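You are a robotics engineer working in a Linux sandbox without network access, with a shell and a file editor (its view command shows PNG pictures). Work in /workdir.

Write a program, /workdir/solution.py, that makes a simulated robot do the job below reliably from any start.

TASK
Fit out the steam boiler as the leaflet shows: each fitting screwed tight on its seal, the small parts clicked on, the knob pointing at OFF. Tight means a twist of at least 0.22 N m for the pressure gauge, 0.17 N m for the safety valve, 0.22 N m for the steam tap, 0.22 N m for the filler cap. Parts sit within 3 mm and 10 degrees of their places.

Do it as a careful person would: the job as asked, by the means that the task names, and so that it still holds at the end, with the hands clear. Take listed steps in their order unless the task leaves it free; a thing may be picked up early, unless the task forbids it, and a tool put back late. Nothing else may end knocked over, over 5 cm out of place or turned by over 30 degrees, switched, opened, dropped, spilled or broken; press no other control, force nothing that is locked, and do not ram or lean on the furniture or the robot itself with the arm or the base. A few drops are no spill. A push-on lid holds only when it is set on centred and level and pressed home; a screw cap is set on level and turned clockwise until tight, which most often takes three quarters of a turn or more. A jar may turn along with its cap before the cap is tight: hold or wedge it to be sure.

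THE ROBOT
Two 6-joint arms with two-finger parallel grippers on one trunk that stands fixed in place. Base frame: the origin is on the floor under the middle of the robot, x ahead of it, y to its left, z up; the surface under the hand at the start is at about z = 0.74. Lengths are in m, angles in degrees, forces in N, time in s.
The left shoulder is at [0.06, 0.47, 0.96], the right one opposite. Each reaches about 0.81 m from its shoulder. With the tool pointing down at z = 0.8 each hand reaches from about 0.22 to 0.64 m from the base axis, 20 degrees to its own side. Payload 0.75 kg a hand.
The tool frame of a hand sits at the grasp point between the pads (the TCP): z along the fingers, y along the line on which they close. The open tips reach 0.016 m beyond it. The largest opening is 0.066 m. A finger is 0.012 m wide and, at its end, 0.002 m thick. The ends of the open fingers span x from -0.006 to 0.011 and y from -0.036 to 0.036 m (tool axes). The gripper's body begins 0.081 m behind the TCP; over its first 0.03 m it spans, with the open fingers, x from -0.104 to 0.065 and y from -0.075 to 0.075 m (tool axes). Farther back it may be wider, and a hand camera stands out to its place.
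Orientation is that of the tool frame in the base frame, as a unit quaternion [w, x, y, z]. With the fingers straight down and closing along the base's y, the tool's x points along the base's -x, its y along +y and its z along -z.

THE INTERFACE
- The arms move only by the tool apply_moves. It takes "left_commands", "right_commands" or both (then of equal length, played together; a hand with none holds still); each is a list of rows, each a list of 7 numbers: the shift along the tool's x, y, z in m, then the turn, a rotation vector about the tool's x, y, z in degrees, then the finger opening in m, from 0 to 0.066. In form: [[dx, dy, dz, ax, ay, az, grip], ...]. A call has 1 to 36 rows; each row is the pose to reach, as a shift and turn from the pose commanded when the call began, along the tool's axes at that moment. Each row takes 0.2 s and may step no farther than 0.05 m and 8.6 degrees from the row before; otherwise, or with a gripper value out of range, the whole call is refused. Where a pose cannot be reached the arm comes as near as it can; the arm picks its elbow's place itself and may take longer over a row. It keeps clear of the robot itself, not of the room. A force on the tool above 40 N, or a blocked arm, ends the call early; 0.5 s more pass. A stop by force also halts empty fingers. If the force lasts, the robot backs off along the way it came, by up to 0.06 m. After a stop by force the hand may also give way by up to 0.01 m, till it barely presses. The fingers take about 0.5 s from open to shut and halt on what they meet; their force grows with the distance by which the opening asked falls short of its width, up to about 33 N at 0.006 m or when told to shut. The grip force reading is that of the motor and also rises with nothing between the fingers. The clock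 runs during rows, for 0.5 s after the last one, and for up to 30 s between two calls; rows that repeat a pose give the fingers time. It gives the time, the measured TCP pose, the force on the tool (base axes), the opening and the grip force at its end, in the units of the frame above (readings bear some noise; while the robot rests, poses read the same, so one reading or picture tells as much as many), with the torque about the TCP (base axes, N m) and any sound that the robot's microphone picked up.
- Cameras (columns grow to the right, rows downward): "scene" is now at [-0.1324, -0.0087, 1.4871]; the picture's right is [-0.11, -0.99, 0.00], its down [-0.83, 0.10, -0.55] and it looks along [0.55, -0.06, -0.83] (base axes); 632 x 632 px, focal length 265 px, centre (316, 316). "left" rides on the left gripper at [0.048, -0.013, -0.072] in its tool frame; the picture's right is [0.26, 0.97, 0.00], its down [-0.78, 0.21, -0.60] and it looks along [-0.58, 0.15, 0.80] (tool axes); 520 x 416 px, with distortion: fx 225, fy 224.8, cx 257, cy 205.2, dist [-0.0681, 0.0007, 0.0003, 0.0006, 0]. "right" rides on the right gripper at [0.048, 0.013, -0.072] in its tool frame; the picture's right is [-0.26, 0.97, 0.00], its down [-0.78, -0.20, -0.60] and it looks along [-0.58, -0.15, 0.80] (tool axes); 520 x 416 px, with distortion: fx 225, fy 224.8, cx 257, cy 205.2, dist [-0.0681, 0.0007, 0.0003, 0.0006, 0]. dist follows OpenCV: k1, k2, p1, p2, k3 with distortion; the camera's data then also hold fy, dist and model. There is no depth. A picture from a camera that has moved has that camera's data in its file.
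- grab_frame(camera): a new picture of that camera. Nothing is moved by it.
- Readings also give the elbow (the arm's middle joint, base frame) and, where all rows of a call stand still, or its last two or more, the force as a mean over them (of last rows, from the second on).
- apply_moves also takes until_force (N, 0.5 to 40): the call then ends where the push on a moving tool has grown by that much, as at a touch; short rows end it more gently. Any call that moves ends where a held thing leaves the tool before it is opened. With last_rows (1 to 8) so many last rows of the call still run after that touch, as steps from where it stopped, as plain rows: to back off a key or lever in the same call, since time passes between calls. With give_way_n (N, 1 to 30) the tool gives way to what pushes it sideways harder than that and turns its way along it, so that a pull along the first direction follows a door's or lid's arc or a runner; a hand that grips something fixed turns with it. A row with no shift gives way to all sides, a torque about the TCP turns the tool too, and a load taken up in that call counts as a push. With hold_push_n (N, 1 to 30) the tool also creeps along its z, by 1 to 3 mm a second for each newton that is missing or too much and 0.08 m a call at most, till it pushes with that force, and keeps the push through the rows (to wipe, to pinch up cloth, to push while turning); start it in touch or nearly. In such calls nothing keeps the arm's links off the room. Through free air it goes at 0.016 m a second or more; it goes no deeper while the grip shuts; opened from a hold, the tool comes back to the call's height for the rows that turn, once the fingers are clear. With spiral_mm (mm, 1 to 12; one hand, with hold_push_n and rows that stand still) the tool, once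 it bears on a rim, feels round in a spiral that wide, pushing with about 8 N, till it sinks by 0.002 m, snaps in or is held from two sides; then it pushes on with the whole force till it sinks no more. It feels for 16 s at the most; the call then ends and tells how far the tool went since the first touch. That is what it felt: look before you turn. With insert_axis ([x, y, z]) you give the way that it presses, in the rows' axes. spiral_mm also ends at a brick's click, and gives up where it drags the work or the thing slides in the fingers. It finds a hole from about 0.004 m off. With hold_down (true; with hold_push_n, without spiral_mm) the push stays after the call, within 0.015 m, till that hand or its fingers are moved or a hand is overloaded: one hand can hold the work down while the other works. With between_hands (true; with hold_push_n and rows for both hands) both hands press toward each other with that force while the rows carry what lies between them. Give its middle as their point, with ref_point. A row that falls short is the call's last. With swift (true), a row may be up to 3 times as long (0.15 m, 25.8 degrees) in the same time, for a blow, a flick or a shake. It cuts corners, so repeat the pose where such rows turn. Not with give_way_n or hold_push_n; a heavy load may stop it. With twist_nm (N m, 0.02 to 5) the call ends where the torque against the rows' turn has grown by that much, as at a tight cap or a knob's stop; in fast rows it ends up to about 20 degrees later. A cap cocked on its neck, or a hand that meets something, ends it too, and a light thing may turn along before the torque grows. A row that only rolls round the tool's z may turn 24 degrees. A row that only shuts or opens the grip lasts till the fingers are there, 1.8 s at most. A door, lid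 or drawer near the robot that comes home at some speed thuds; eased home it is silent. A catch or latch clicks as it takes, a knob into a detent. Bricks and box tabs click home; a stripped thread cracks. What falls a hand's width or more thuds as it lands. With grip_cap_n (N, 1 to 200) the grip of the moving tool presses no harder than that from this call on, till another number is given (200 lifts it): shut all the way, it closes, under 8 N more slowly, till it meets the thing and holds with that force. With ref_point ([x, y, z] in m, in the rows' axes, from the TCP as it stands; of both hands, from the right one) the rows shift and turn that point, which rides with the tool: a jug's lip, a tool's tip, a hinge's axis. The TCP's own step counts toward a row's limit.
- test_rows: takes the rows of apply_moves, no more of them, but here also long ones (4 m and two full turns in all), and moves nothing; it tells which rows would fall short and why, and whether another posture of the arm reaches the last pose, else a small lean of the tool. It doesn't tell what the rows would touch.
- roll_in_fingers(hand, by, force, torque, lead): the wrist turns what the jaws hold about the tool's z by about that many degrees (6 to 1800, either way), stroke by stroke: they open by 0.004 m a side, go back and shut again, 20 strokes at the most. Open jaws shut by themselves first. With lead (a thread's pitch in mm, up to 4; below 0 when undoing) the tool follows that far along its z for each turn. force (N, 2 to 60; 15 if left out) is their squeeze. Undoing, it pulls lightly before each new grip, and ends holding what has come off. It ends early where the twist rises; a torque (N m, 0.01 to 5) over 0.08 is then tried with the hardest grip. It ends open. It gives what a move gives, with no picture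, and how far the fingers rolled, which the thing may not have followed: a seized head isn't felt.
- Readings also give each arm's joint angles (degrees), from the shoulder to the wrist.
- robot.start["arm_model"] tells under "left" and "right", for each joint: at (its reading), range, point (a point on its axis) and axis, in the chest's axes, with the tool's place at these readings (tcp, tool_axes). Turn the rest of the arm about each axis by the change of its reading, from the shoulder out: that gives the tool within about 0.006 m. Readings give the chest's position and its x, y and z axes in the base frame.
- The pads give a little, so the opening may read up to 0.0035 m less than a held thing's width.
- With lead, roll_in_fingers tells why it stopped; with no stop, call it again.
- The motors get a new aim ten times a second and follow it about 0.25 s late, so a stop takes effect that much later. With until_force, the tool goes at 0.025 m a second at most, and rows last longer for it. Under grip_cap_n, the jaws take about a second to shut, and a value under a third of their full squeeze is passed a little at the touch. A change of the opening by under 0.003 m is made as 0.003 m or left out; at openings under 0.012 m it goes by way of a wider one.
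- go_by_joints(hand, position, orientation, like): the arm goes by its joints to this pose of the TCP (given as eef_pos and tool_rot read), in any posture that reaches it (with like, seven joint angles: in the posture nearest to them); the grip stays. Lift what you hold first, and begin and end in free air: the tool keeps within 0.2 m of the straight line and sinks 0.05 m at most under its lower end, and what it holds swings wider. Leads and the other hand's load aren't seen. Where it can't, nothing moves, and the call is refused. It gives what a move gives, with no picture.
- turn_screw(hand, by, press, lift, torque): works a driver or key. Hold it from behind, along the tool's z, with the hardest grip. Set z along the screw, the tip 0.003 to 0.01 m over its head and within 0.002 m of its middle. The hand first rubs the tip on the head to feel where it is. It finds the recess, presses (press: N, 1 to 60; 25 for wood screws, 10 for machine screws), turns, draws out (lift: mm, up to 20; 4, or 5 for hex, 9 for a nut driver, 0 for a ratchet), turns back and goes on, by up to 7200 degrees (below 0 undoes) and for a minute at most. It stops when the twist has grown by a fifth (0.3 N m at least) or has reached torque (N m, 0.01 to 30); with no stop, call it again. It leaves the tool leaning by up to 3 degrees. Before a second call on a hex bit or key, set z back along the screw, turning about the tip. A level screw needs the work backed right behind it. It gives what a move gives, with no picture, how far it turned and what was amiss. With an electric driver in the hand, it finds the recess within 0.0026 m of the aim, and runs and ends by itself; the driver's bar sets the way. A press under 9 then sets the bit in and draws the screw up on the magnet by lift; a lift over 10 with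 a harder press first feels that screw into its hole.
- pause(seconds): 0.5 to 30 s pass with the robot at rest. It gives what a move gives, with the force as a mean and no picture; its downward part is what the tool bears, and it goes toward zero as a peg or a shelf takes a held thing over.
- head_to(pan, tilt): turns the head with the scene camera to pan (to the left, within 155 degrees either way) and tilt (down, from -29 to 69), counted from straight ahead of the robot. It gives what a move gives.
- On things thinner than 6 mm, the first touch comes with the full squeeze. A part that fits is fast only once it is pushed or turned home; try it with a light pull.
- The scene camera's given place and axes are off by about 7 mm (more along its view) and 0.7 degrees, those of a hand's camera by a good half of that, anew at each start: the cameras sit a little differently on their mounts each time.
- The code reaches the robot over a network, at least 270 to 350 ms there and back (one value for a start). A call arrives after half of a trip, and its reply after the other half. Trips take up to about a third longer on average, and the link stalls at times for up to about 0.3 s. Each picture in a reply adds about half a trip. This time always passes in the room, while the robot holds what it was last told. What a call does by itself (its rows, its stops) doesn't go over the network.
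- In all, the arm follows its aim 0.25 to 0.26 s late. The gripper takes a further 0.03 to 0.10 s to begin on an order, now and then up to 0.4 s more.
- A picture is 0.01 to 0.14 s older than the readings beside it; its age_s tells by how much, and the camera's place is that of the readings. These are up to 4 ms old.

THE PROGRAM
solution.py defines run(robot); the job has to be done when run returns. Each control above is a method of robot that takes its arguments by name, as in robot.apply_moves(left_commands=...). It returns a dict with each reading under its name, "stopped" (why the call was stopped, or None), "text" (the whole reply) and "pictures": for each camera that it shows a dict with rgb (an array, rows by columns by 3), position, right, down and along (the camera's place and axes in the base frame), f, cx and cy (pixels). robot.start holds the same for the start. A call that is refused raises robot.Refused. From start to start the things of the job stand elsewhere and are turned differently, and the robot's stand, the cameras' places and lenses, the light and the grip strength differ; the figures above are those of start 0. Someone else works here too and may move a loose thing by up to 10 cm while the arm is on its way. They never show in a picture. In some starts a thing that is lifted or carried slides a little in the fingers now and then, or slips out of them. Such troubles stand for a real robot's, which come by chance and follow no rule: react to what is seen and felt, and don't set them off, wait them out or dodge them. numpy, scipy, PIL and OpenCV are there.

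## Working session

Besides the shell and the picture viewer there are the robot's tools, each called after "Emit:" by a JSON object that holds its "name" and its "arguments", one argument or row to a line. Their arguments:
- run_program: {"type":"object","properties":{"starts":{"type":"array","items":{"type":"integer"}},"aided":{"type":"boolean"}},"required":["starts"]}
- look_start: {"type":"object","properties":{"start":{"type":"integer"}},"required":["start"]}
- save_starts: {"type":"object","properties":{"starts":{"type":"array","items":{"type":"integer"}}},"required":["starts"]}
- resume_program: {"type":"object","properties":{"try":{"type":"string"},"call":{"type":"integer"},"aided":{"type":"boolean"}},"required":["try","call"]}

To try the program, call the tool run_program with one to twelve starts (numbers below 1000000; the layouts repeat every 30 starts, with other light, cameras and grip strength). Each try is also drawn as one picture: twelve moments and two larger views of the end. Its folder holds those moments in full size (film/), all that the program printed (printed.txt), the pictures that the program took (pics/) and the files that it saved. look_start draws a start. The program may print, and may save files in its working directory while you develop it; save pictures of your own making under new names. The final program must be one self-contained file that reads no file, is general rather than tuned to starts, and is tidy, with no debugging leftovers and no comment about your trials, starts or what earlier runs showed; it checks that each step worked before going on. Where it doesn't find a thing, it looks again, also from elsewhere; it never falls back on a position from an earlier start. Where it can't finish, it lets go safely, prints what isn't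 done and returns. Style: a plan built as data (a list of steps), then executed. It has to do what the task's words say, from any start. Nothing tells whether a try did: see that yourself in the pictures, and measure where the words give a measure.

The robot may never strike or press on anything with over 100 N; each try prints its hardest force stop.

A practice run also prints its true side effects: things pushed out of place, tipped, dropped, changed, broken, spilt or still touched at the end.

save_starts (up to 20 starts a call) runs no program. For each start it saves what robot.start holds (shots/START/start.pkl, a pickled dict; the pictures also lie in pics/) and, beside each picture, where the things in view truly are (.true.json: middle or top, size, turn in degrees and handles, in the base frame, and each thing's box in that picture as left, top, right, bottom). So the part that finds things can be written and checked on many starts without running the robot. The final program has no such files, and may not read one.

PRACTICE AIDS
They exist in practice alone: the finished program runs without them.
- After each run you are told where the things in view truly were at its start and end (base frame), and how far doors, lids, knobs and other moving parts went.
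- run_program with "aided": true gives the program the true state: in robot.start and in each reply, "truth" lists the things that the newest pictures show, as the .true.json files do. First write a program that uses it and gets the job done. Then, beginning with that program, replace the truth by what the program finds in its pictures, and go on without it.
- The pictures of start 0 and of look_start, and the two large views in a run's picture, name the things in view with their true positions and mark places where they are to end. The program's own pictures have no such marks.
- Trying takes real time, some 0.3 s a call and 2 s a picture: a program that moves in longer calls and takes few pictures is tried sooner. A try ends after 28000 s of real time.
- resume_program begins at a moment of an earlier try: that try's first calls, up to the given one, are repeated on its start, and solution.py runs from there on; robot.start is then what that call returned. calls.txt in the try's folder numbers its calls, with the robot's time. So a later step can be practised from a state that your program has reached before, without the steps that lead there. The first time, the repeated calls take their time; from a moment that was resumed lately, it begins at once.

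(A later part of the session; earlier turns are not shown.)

Emit:
{"name": "run_program", "arguments": {
  "starts": [182,184,187,190,192,194,196,198],
  "aided": true
}}

```text
start 182: the program ran to its end; ended at 116 s after 47 calls; force stops 0; side effects: none; picture: runs/095_start182/film.png
truly, at the start (base frame, m): red seal middle [0.566, 0.25, 0.764], turned -68.0 degrees; green seal middle [0.61, 0.343, 0.764], turned -68.0 degrees; black seal middle [0.636, 0.278, 0.764], turned -68.0 degrees; strainer middle [0.333, 0.272, 0.759], turned -127.0 degrees; pressure gauge middle [0.337, -0.143, 0.762], turned 113.0 degrees; safety valve middle [0.58, -0.449, 0.763], turned -31.0 degrees; steam tap middle [0.666, -0.078, 0.751], turned -86.0 degrees; filler cap middle [0.606, -0.383, 0.773], turned -116.0 degrees; red handwheel middle [0.528, -0.553, 0.748], turned -112.0 degrees; red lamp lens middle [0.327, 0.062, 0.748], turned -59.0 degrees; green lamp lens middle [0.562, 0.145, 0.748], turned 55.0 degrees; heat knob middle [0.336, -0.434, 0.75], turned 135.0 degrees; blue outlet stopper middle [0.421, -0.275, 0.75], turned 83.0 degrees; stopper stand middle [0.355, -0.255, 0.75], turned -90.0 degrees; fitting board middle [0.577, -0.393, 0.75], turned -90.0 degrees; seal board middle [0.59, 0.298, 0.754], turned -68.0 degrees
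truly, at the end (base frame, m): blue seal middle [0.54, 0.315, 0.764], turned -68.0 degrees; red seal middle [0.566, 0.25, 0.764], turned -68.0 degrees; green seal middle [0.61, 0.343, 0.764], turned -68.0 degrees; black seal middle [0.636, 0.278, 0.764], turned -68.0 degrees; strainer middle [0.333, 0.272, 0.759], turned -127.0 degrees; pressure gauge middle [0.337, -0.143, 0.762], turned 113.0 degrees; safety valve middle [0.58, -0.449, 0.763], turned -31.0 degrees; steam tap middle [0.666, -0.078, 0.751], turned -86.0 degrees; filler cap middle [0.606, -0.383, 0.773], turned -116.0 degrees; red handwheel middle [0.528, -0.553, 0.748], turned -112.0 degrees; red lamp lens middle [0.327, 0.062, 0.748], turned -59.0 degrees; green lamp lens middle [0.562, 0.145, 0.748], turned 55.0 degrees; heat knob middle [0.336, -0.434, 0.75], turned 135.0 degrees; blue outlet stopper middle [0.421, -0.275, 0.75], turned 83.0 degrees; stopper stand middle [0.355, -0.255, 0.75], turned -90.0 degrees; seal board middle [0.59, 0.298, 0.754], turned -68.0 degrees
  return _methods._mean(a, axis=axis, dtype=dtype,
  ret = um.true_divide(
solution.py:767: RuntimeWarning: invalid value encountered in cast
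  self.rgb = np.clip(self.raw * tint ** np.array([-0.5, 0, 0.5]), 0, 255).astype(np.uint8, order='C')
Traceback (most recent call last):
  File "solution.py", line 2628, in run
    try: main(Rec(robot))
         ~~~~^^^^^^^^^^^^
  File "solution.py", line 2746, in main
    simple(fresh(robot),limit=7000)
           ~~~~~^^^^^^^
  File "solution.py", line 2709, in fresh
    else: W.survey();save(W,'survey');print('missing',[n for n,t in W.things.items() if t.T is None])
          ~~~~~~~~^^
  File "solution.py", line 1653, in survey
    raise Trouble(f'the {side} camera cannot make out the boiler')
<run_path>.Trouble: the right camera cannot make out the boiler

start 184: the program ran to its end; ended at 3366 s after 708 calls; force stops 0; side effects: none; picture: runs/095_start184/film.png
truly, at the start (base frame, m): blue seal middle [0.508, 0.372, 0.764], turned -58.0 degrees; red seal middle [0.545, 0.313, 0.764], turned -58.0 degrees; green seal middle [0.571, 0.412, 0.764], turned -58.0 degrees; black seal middle [0.609, 0.353, 0.764], turned -58.0 degrees; strainer middle [0.352, 0.345, 0.759], turned 160.0 degrees; safety valve middle [0.307, -0.347, 0.753], turned 113.0 degrees; steam tap middle [0.301, -0.278, 0.751], turned -166.0 degrees; filler cap middle [0.648, -0.114, 0.763], turned 159.0 degrees; red handwheel middle [0.414, -0.27, 0.748], turned 94.0 degrees; green lamp lens middle [0.324, 0.14, 0.748], turned -125.0 degrees; heat knob middle [0.337, -0.037, 0.75], turned -26.0 degrees; blue outlet stopper middle [0.516, -0.121, 0.75], turned -1.0 degrees; stopper stand middle [0.355, -0.155, 0.75], turned -90.0 degrees; fitting board middle [0.55, -0.255, 0.75], turned -90.0 degrees
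truly, at the end (base frame, m): blue seal middle [0.508, 0.372, 0.764], turned -58.0 degrees; red seal middle [0.545, 0.313, 0.764], turned -58.0 degrees; green seal middle [0.571, 0.412, 0.764], turned -58.0 degrees; black seal middle [0.609, 0.353, 0.764], turned -58.0 degrees; strainer middle [0.352, 0.345, 0.759], turned 160.0 degrees; safety valve middle [0.307, -0.347, 0.753], turned 113.0 degrees; steam tap middle [0.301, -0.278, 0.751], turned -166.0 degrees; filler cap middle [0.648, -0.114, 0.763], turned 159.0 degrees; red handwheel middle [0.414, -0.27, 0.748], turned 94.0 degrees; red lamp lens middle [0.643, 0.128, 0.748], turned 6.0 degrees; green lamp lens middle [0.324, 0.14, 0.748], turned -125.0 degrees; heat knob middle [0.337, -0.037, 0.75], turned -26.0 degrees; blue outlet stopper middle [0.516, -0.121, 0.75], turned -1.0 degrees; stopper stand middle [0.355, -0.155, 0.75], turned -90.0 degrees; seal board middle [0.56, 0.364, 0.754], turned -58.0 degrees; fitting board middle [0.55, -0.255, 0.75], turned -90.0 degrees
  return _methods._mean(a, axis=axis, dtype=dtype,
  ret = um.true_divide(
solution.py:767: RuntimeWarning: invalid value encountered in cast
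  self.rgb = np.clip(self.raw * tint ** np.array([-0.5, 0, 0.5]), 0, 255).astype(np.uint8, order='C')
END t3366 cpu 1768 c708 ready safety valve FAILED; ready steam tap FAILED; ready pressure gauge FAILED; ready red lens FAILED; ready blue stopper FAILED; ready heat knob FAILED; ready strainer FAILED; green lens FAILED

start 187: the program ran to its end; ended at 3500 s after 808 calls; force stops 0; side effects: none; picture: runs/095_start187/film.png
truly, at the start (base frame, m): blue seal middle [0.441, 0.448, 0.764], turned -54.0 degrees; red seal middle [0.482, 0.391, 0.764], turned -54.0 degrees; green seal middle [0.502, 0.492, 0.764], turned -54.0 degrees; black seal middle [0.543, 0.435, 0.764], turned -54.0 degrees; strainer middle [0.309, 0.444, 0.759], turned -17.0 degrees; pressure gauge middle [0.49, -0.227, 0.772], turned 36.0 degrees; safety valve middle [0.326, 0.063, 0.753], turned -97.0 degrees; steam tap middle [0.277, -0.228, 0.751], turned 92.0 degrees; filler cap middle [0.64, -0.113, 0.763], turned -146.0 degrees; red handwheel middle [0.394, -0.296, 0.748], turned -108.0 degrees; green lamp lens middle [0.572, 0.279, 0.748], turned -122.0 degrees; heat knob middle [0.275, -0.036, 0.75], turned -177.0 degrees; blue outlet stopper middle [0.47, -0.334, 0.75], turned -109.0 degrees; stopper stand middle [0.305, -0.105, 0.75], turned -90.0 degrees; fitting board middle [0.484, -0.169, 0.75], turned -90.0 degrees
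truly, at the end (base frame, m): blue seal middle [0.441, 0.448, 0.764], turned -54.0 degrees; red seal middle [0.482, 0.391, 0.764], turned -54.0 degrees; green seal middle [0.502, 0.492, 0.764], turned -54.0 degrees; black seal middle [0.543, 0.435, 0.764], turned -54.0 degrees; strainer middle [0.309, 0.444, 0.759], turned -17.0 degrees; pressure gauge middle [0.461, -0.224, 0.77], turned -20.0 degrees; safety valve middle [0.308, 0.06, 0.752], turned -153.0 degrees; steam tap middle [0.277, -0.228, 0.751], turned 92.0 degrees; filler cap middle [0.64, -0.113, 0.763], turned -146.0 degrees; red handwheel middle [0.394, -0.296, 0.748], turned -108.0 degrees; green lamp lens middle [0.572, 0.279, 0.748], turned -122.0 degrees; heat knob middle [0.319, -0.015, 0.75], turned 16.0 degrees; blue outlet stopper middle [0.472, -0.344, 0.75], turned -81.0 degrees; seal board middle [0.494, 0.443, 0.754], turned -54.0 degrees; fitting board middle [0.484, -0.169, 0.75], turned -90.0 degrees; stopper stand middle [0.305, -0.105, 0.75], turned -90.0 degrees
  return _methods._mean(a, axis=axis, dtype=dtype,
  ret = um.true_divide(
solution.py:767: RuntimeWarning: invalid value encountered in cast
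  self.rgb = np.clip(self.raw * tint ** np.array([-0.5, 0, 0.5]), 0, 255).astype(np.uint8, order='C')
END t3500 cpu 1877 c808 ready safety valve FAILED; ready steam tap FAILED; ready pressure gauge FAILED; ready red lens FAILED; ready blue stopper FAILED; ready strainer FAILED; green lens FAILED; heat knob FAILED

start 190: the program ran to its end; ended at 3119 s after 722 calls; force stops 0; side effects: none; picture: runs/095_start190/film.png
truly, at the start (base frame, m): blue seal middle [0.468, 0.414, 0.764], turned -61.0 degrees; red seal middle [0.502, 0.353, 0.764], turned -61.0 degrees; green seal middle [0.534, 0.45, 0.764], turned -61.0 degrees; black seal middle [0.568, 0.389, 0.764], turned -61.0 degrees; strainer middle [0.369, 0.337, 0.759], turned -24.0 degrees; pressure gauge middle [0.592, 0.012, 0.762], turned -103.0 degrees; safety valve middle [0.572, -0.233, 0.752], turned 31.0 degrees; steam tap middle [0.469, -0.135, 0.751], turned -77.0 degrees; filler cap middle [0.573, -0.137, 0.763], turned 34.0 degrees; red handwheel middle [0.374, -0.155, 0.748], turned 66.0 degrees; green lamp lens middle [0.27, 0.321, 0.748], turned -57.0 degrees; heat knob middle [0.311, -0.331, 0.75], turned -123.0 degrees; blue outlet stopper middle [0.301, -0.256, 0.75], turned -141.0 degrees; stopper stand middle [0.305, -0.155, 0.75], turned -90.0 degrees; fitting board middle [0.476, -0.292, 0.75], turned -78.0 degrees
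truly, at the end (base frame, m): red seal middle [0.502, 0.353, 0.764], turned -61.0 degrees; black seal middle [0.568, 0.389, 0.764], turned -61.0 degrees; strainer middle [0.369, 0.337, 0.759], turned -24.0 degrees; pressure gauge middle [0.592, 0.012, 0.762], turned -103.0 degrees; safety valve middle [0.572, -0.233, 0.752], turned 31.0 degrees; steam tap middle [0.469, -0.135, 0.751], turned -77.0 degrees; filler cap middle [0.573, -0.137, 0.763], turned 34.0 degrees; red handwheel middle [0.374, -0.155, 0.748], turned 66.0 degrees; red lamp lens middle [0.597, 0.178, 0.748], turned 93.0 degrees; green lamp lens middle [0.27, 0.321, 0.748], turned -57.0 degrees; heat knob middle [0.427, -0.34, 0.767], turned -24.0 degrees; blue outlet stopper middle [0.301, -0.256, 0.75], turned -141.0 degrees; seal board middle [0.52, 0.403, 0.754], turned -61.0 degrees; fitting board middle [0.476, -0.292, 0.75], turned -78.0 degrees; stopper stand middle [0.305, -0.155, 0.75], turned -90.0 degrees
  return _methods._mean(a, axis=axis, dtype=dtype,
  ret = um.true_divide(
solution.py:767: RuntimeWarning: invalid value encountered in cast
  self.rgb = np.clip(self.raw * tint ** np.array([-0.5, 0, 0.5]), 0, 255).astype(np.uint8, order='C')
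END t3119 cpu 1574 c722 ready safety valve FAILED; ready steam tap FAILED; ready pressure gauge FAILED; ready green lens FAILED; ready red lens FAILED; ready blue stopper FAILED; ready strainer FAILED; heat knob FAILED

start 192: the program ran to its end; ended at 3169 s after 720 calls; force stops 0; side effects: none; picture: runs/095_start192/film.png
truly, at the start (base frame, m): blue seal middle [0.474, 0.241, 0.764], turned -56.0 degrees; red seal middle [0.513, 0.183, 0.764], turned -56.0 degrees; green seal middle [0.536, 0.283, 0.764], turned -56.0 degrees; black seal middle [0.575, 0.225, 0.764], turned -56.0 degrees; pressure gauge middle [0.517, -0.556, 0.762], turned 164.0 degrees; safety valve middle [0.291, -0.462, 0.753], turned 103.0 degrees; steam tap middle [0.6, -0.209, 0.751], turned 18.0 degrees; filler cap middle [0.543, -0.359, 0.773], turned 73.0 degrees; red handwheel middle [0.595, -0.282, 0.748], turned 69.0 degrees; red lamp lens middle [0.298, -0.049, 0.748], turned 77.0 degrees; green lamp lens middle [0.361, 0.182, 0.748], turned 170.0 degrees; heat knob middle [0.631, -0.444, 0.75], turned 156.0 degrees; blue outlet stopper middle [0.277, -0.167, 0.75], turned -116.0 degrees; seal board middle [0.527, 0.234, 0.754], turned -56.0 degrees; stopper stand middle [0.305, -0.305, 0.75], turned -90.0 degrees; fitting board middle [0.5, -0.405, 0.75], turned -90.0 degrees
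truly, at the end (base frame, m): red seal middle [0.513, 0.183, 0.764], turned -56.0 degrees; green seal middle [0.536, 0.283, 0.764], turned -56.0 degrees; black seal middle [0.575, 0.225, 0.764], turned -56.0 degrees; pressure gauge middle [0.517, -0.556, 0.762], turned 164.0 degrees; safety valve middle [0.291, -0.462, 0.753], turned 103.0 degrees; steam tap middle [0.6, -0.209, 0.751], turned 18.0 degrees; filler cap middle [0.543, -0.359, 0.773], turned 73.0 degrees; red handwheel middle [0.595, -0.282, 0.748], turned 69.0 degrees; red lamp lens middle [0.298, -0.049, 0.748], turned 77.0 degrees; green lamp lens middle [0.361, 0.182, 0.748], turned 170.0 degrees; heat knob middle [0.365, -0.348, 0.756], turned 147.0 degrees; blue outlet stopper middle [0.277, -0.167, 0.75], turned -116.0 degrees; stopper stand middle [0.305, -0.305, 0.75], turned -90.0 degrees; fitting board middle [0.5, -0.405, 0.75], turned -90.0 degrees; seal board middle [0.527, 0.234, 0.754], turned -56.0 degrees
  return _methods._mean(a, axis=axis, dtype=dtype,
  ret = um.true_divide(
solution.py:767: RuntimeWarning: invalid value encountered in cast
  self.rgb = np.clip(self.raw * tint ** np.array([-0.5, 0, 0.5]), 0, 255).astype(np.uint8, order='C')
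END t3169 cpu 1648 c720 ready safety valve FAILED; ready steam tap FAILED; ready pressure gauge FAILED; ready green lens FAILED; ready red lens FAILED; ready blue stopper FAILED; ready strainer FAILED; heat knob FAILED

start 194: the program ran to its end; ended at 3406 s after 762 calls; force stops 0; side effects: none; picture: runs/095_start194/film.png
truly, at the start (base frame, m): blue seal middle [0.483, 0.463, 0.764], turned -63.0 degrees; red seal middle [0.515, 0.4, 0.764], turned -63.0 degrees; green seal middle [0.55, 0.497, 0.764], turned -63.0 degrees; black seal middle [0.582, 0.434, 0.764], turned -63.0 degrees; strainer middle [0.305, 0.284, 0.759], turned 25.0 degrees; pressure gauge middle [0.594, -0.116, 0.772], turned -124.0 degrees; safety valve middle [0.4, -0.085, 0.752], turned -14.0 degrees; steam tap middle [0.44, -0.318, 0.751], turned -168.0 degrees; filler cap middle [0.6, 0.007, 0.763], turned 81.0 degrees; red handwheel middle [0.315, -0.243, 0.748], turned 25.0 degrees; red lamp lens middle [0.449, 0.318, 0.748], turned 90.0 degrees; heat knob middle [0.285, -0.033, 0.75], turned 53.0 degrees; blue outlet stopper middle [0.377, -0.059, 0.75], turned -77.0 degrees; stopper stand middle [0.305, -0.105, 0.75], turned -90.0 degrees; seal board middle [0.535, 0.45, 0.754], turned -63.0 degrees; fitting board middle [0.526, -0.185, 0.75], turned -86.0 degrees
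truly, at the end (base frame, m): red seal middle [0.515, 0.4, 0.764], turned -63.0 degrees; green seal middle [0.55, 0.497, 0.764], turned -63.0 degrees; black seal middle [0.582, 0.434, 0.764], turned -63.0 degrees; strainer middle [0.305, 0.284, 0.759], turned 25.0 degrees; pressure gauge middle [0.594, -0.116, 0.772], turned -124.0 degrees; safety valve middle [0.4, -0.085, 0.752], turned -14.0 degrees; steam tap middle [0.456, -0.312, 0.751], turned -149.0 degrees; filler cap middle [0.6, 0.007, 0.763], turned 81.0 degrees; red handwheel middle [0.315, -0.243, 0.748], turned 25.0 degrees; red lamp lens middle [0.449, 0.318, 0.748], turned 90.0 degrees; green lamp lens middle [0.601, 0.176, 0.748], turned 128.0 degrees; heat knob middle [0.436, -0.339, 0.756], turned -1.0 degrees; blue outlet stopper middle [0.377, -0.059, 0.75], turned -77.0 degrees; seal board middle [0.535, 0.45, 0.754], turned -63.0 degrees; stopper stand middle [0.305, -0.105, 0.75], turned -90.0 degrees
  return _methods._mean(a, axis=axis, dtype=dtype,
  ret = um.true_divide(
solution.py:767: RuntimeWarning: invalid value encountered in cast
  self.rgb = np.clip(self.raw * tint ** np.array([-0.5, 0, 0.5]), 0, 255).astype(np.uint8, order='C')
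END t3406 cpu 1775 c762 ready safety valve FAILED; ready steam tap FAILED; ready pressure gauge FAILED; ready red lens FAILED; ready blue stopper FAILED; ready strainer FAILED; green lens FAILED; heat knob FAILED

start 196: the program ran to its end; ended at 3559 s after 964 calls; force stops 0; side effects: none; picture: runs/095_start196/film.png
truly, at the start (base frame, m): blue seal middle [0.472, 0.359, 0.764], turned -99.0 degrees; red seal middle [0.461, 0.289, 0.764], turned -99.0 degrees; green seal middle [0.546, 0.347, 0.764], turned -99.0 degrees; black seal middle [0.535, 0.278, 0.764], turned -99.0 degrees; strainer middle [0.361, 0.238, 0.759], turned 127.0 degrees; pressure gauge middle [0.437, -0.251, 0.762], turned -163.0 degrees; safety valve middle [0.313, -0.238, 0.753], turned 29.0 degrees; filler cap middle [0.649, -0.16, 0.773], turned 72.0 degrees; red handwheel middle [0.329, 0.016, 0.748], turned 164.0 degrees; red lamp lens middle [0.361, 0.524, 0.748], turned -179.0 degrees; green lamp lens middle [0.663, 0.428, 0.748], turned -5.0 degrees; heat knob middle [0.348, -0.323, 0.75], turned -92.0 degrees; blue outlet stopper middle [0.374, 0.117, 0.75], turned 136.0 degrees; stopper stand middle [0.355, -0.155, 0.75], turned -90.0 degrees; seal board middle [0.506, 0.318, 0.754], turned -99.0 degrees; fitting board middle [0.594, -0.232, 0.75], turned -91.0 degrees
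truly, at the end (base frame, m): blue seal middle [0.472, 0.359, 0.764], turned -99.0 degrees; red seal middle [0.461, 0.289, 0.764], turned -99.0 degrees; green seal middle [0.546, 0.347, 0.764], turned -99.0 degrees; black seal middle [0.535, 0.278, 0.764], turned -99.0 degrees; strainer middle [0.361, 0.238, 0.759], turned 127.0 degrees; pressure gauge middle [0.438, -0.252, 0.762], turned -162.0 degrees; safety valve middle [0.313, -0.238, 0.753], turned 29.0 degrees; filler cap middle [0.649, -0.16, 0.773], turned 72.0 degrees; red handwheel middle [0.329, 0.016, 0.748], turned 164.0 degrees; red lamp lens middle [0.361, 0.524, 0.748], turned -179.0 degrees; green lamp lens middle [0.663, 0.428, 0.748], turned -5.0 degrees; heat knob middle [0.45, 0.02, 0.85], turned -90.0 degrees; blue outlet stopper middle [0.374, 0.117, 0.75], turned 136.0 degrees; seal board middle [0.506, 0.318, 0.754], turned -99.0 degrees; stopper stand middle [0.355, -0.155, 0.75], turned -90.0 degrees
  return _methods._mean(a, axis=axis, dtype=dtype,
  ret = um.true_divide(
solution.py:767: RuntimeWarning: invalid value encountered in cast
  self.rgb = np.clip(self.raw * tint ** np.array([-0.5, 0, 0.5]), 0, 255).astype(np.uint8, order='C')
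END t3559 cpu 1581 c964 ready safety valve FAILED; ready steam tap FAILED; ready pressure gauge FAILED; ready green lens +0; ready red lens FAILED; ready blue stopper FAILED; ready strainer FAILED; green lens FAILED; heat knob +1

start 198: the program ran to its end; ended at 3585 s after 1024 calls; force stops 1, the hardest at 40 N; side effects: none; picture: runs/095_start198/film.png
truly, at the start (base frame, m): blue seal middle [0.505, 0.263, 0.764], turned -88.0 degrees; red seal middle [0.508, 0.193, 0.764], turned -88.0 degrees; green seal middle [0.58, 0.265, 0.764], turned -88.0 degrees; black seal middle [0.583, 0.195, 0.764], turned -88.0 degrees; strainer middle [0.569, 0.416, 0.759], turned 15.0 degrees; pressure gauge middle [0.646, -0.15, 0.762], turned 100.0 degrees; safety valve middle [0.677, -0.371, 0.753], turned 173.0 degrees; steam tap middle [0.38, -0.545, 0.751], turned -77.0 degrees; filler cap middle [0.618, -0.483, 0.768], turned -130.0 degrees; red handwheel middle [0.35, -0.213, 0.748], turned -151.0 degrees; red lamp lens middle [0.349, 0.29, 0.748], turned -160.0 degrees; green lamp lens middle [0.591, 0.091, 0.748], turned 150.0 degrees; heat knob middle [0.34, -0.401, 0.75], turned 17.0 degrees; blue outlet stopper middle [0.553, -0.564, 0.75], turned 7.0 degrees; stopper stand middle [0.355, -0.305, 0.75], turned -90.0 degrees; fitting board middle [0.533, -0.389, 0.75], turned -81.0 degrees
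truly, at the end (base frame, m): black seal middle [0.583, 0.195, 0.764], turned -88.0 degrees; strainer middle [0.569, 0.416, 0.759], turned 15.0 degrees; pressure gauge middle [0.646, -0.15, 0.762], turned 100.0 degrees; safety valve middle [0.677, -0.371, 0.753], turned 173.0 degrees; steam tap middle [0.38, -0.545, 0.751], turned -77.0 degrees; filler cap middle [0.619, -0.485, 0.768], turned -129.0 degrees; red handwheel middle [0.35, -0.213, 0.748], turned -151.0 degrees; red lamp lens middle [0.349, 0.29, 0.748], turned -160.0 degrees; green lamp lens middle [0.591, 0.091, 0.748], turned 150.0 degrees; heat knob middle [0.45, -0.13, 0.85], turned -90.0 degrees; blue outlet stopper middle [0.553, -0.564, 0.75], turned 7.0 degrees; stopper stand middle [0.355, -0.305, 0.75], turned -90.0 degrees; fitting board middle [0.53, -0.394, 0.75], turned -78.0 degrees; seal board middle [0.546, 0.229, 0.754], turned -88.0 degrees
  return _methods._mean(a, axis=axis, dtype=dtype,
  ret = um.true_divide(
solution.py:767: RuntimeWarning: invalid value encountered in cast
  self.rgb = np.clip(self.raw * tint ** np.array([-0.5, 0, 0.5]), 0, 255).astype(np.uint8, order='C')
END t3585 cpu 1623 c1024 ready safety valve FAILED; ready steam tap FAILED; ready pressure gauge FAILED; ready red lens FAILED; ready blue stopper FAILED; ready strainer FAILED; green lens FAILED; heat knob +1
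```

```bash
cd /workdir; ls; wc -l src/*.py; grep -n "GREY\|DECK" src/*.py
```

```text
dev
mk.sh
pics
runs
shots
solution.py
src
start0
tab.py
trace.txt
   114 src/a_geometry.py
   344 src/b_arm.py
   132 src/c_space.py
   131 src/d_solids.py
   223 src/e_vision.py
   211 src/f_things.py
   419 src/g_world.py
   111 src/h_moves.py
   221 src/i_grasps.py
   349 src/j_hands.py
   299 src/k_mates.py
    25 src/l_plan.py
    21 src/m_run.py
  2600 total
src/d_solids.py:5:RED, GREEN, BLUE, BRASS, STEEL, GREY, DECK, BLACK, WHITE, PALE, WOOD, VAGUE, HOLE, NOTHING = range(14)
src/e_vision.py:26:            BRASS: brass, STEEL: grey, GREY: grey, DECK: grey, BLACK: black,
src/e_vision.py:84:        colourless = [STEEL, GREY, DECK, BLACK, WHITE, PALE, VAGUE]
src/e_vision.py:88:        deck = cv2.erode((material == DECK).astype(np.uint8), np.ones((3, 3))) > 0
src/f_things.py:26:BOILER_BOX = loft(GREY, ((-88, 98), (-145.6, 145.6), -86), ((-88, 98), (-145.6, 145.6), -3.4),
src/f_things.py:29:BOILER_DECK = Shape(block(DECK, (-84, 94), (-142, 142), (0, 0.02)))
src/f_things.py:32:BOILER_FOOT = Shape(block(BLACK, (-91, 101), (-149, 149), (-100, -74)), block(GREY, (-7, 17), (-172, 172), (-100, -94)))
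src/f_things.py:42:LEAFLET_FOOT = Shape(block(GREY, (4, 193), (-210, 210), (0, 3)))
src/f_things.py:46:OFF_TABLE = Shape(block(GREY, (-3000, -212), (-3000, 3000), (-110, -100)),
src/f_things.py:47:                  *(block(GREY, (-212, 3000), (650 * s, 3000 * s), (-110, -100)) for s in (1, -1)))
src/g_world.py:127:            colours.append(view.raw[view.cells(pixels[view.contains(pixels) & (cast(self.bodies(view), rays)[1] == GREY)])])
src/g_world.py:187:        standing = [(shape, self.boiler) for shape in (BOILER, BOILER_DECK, BOILER_FOOT, OFF_TABLE)]
```

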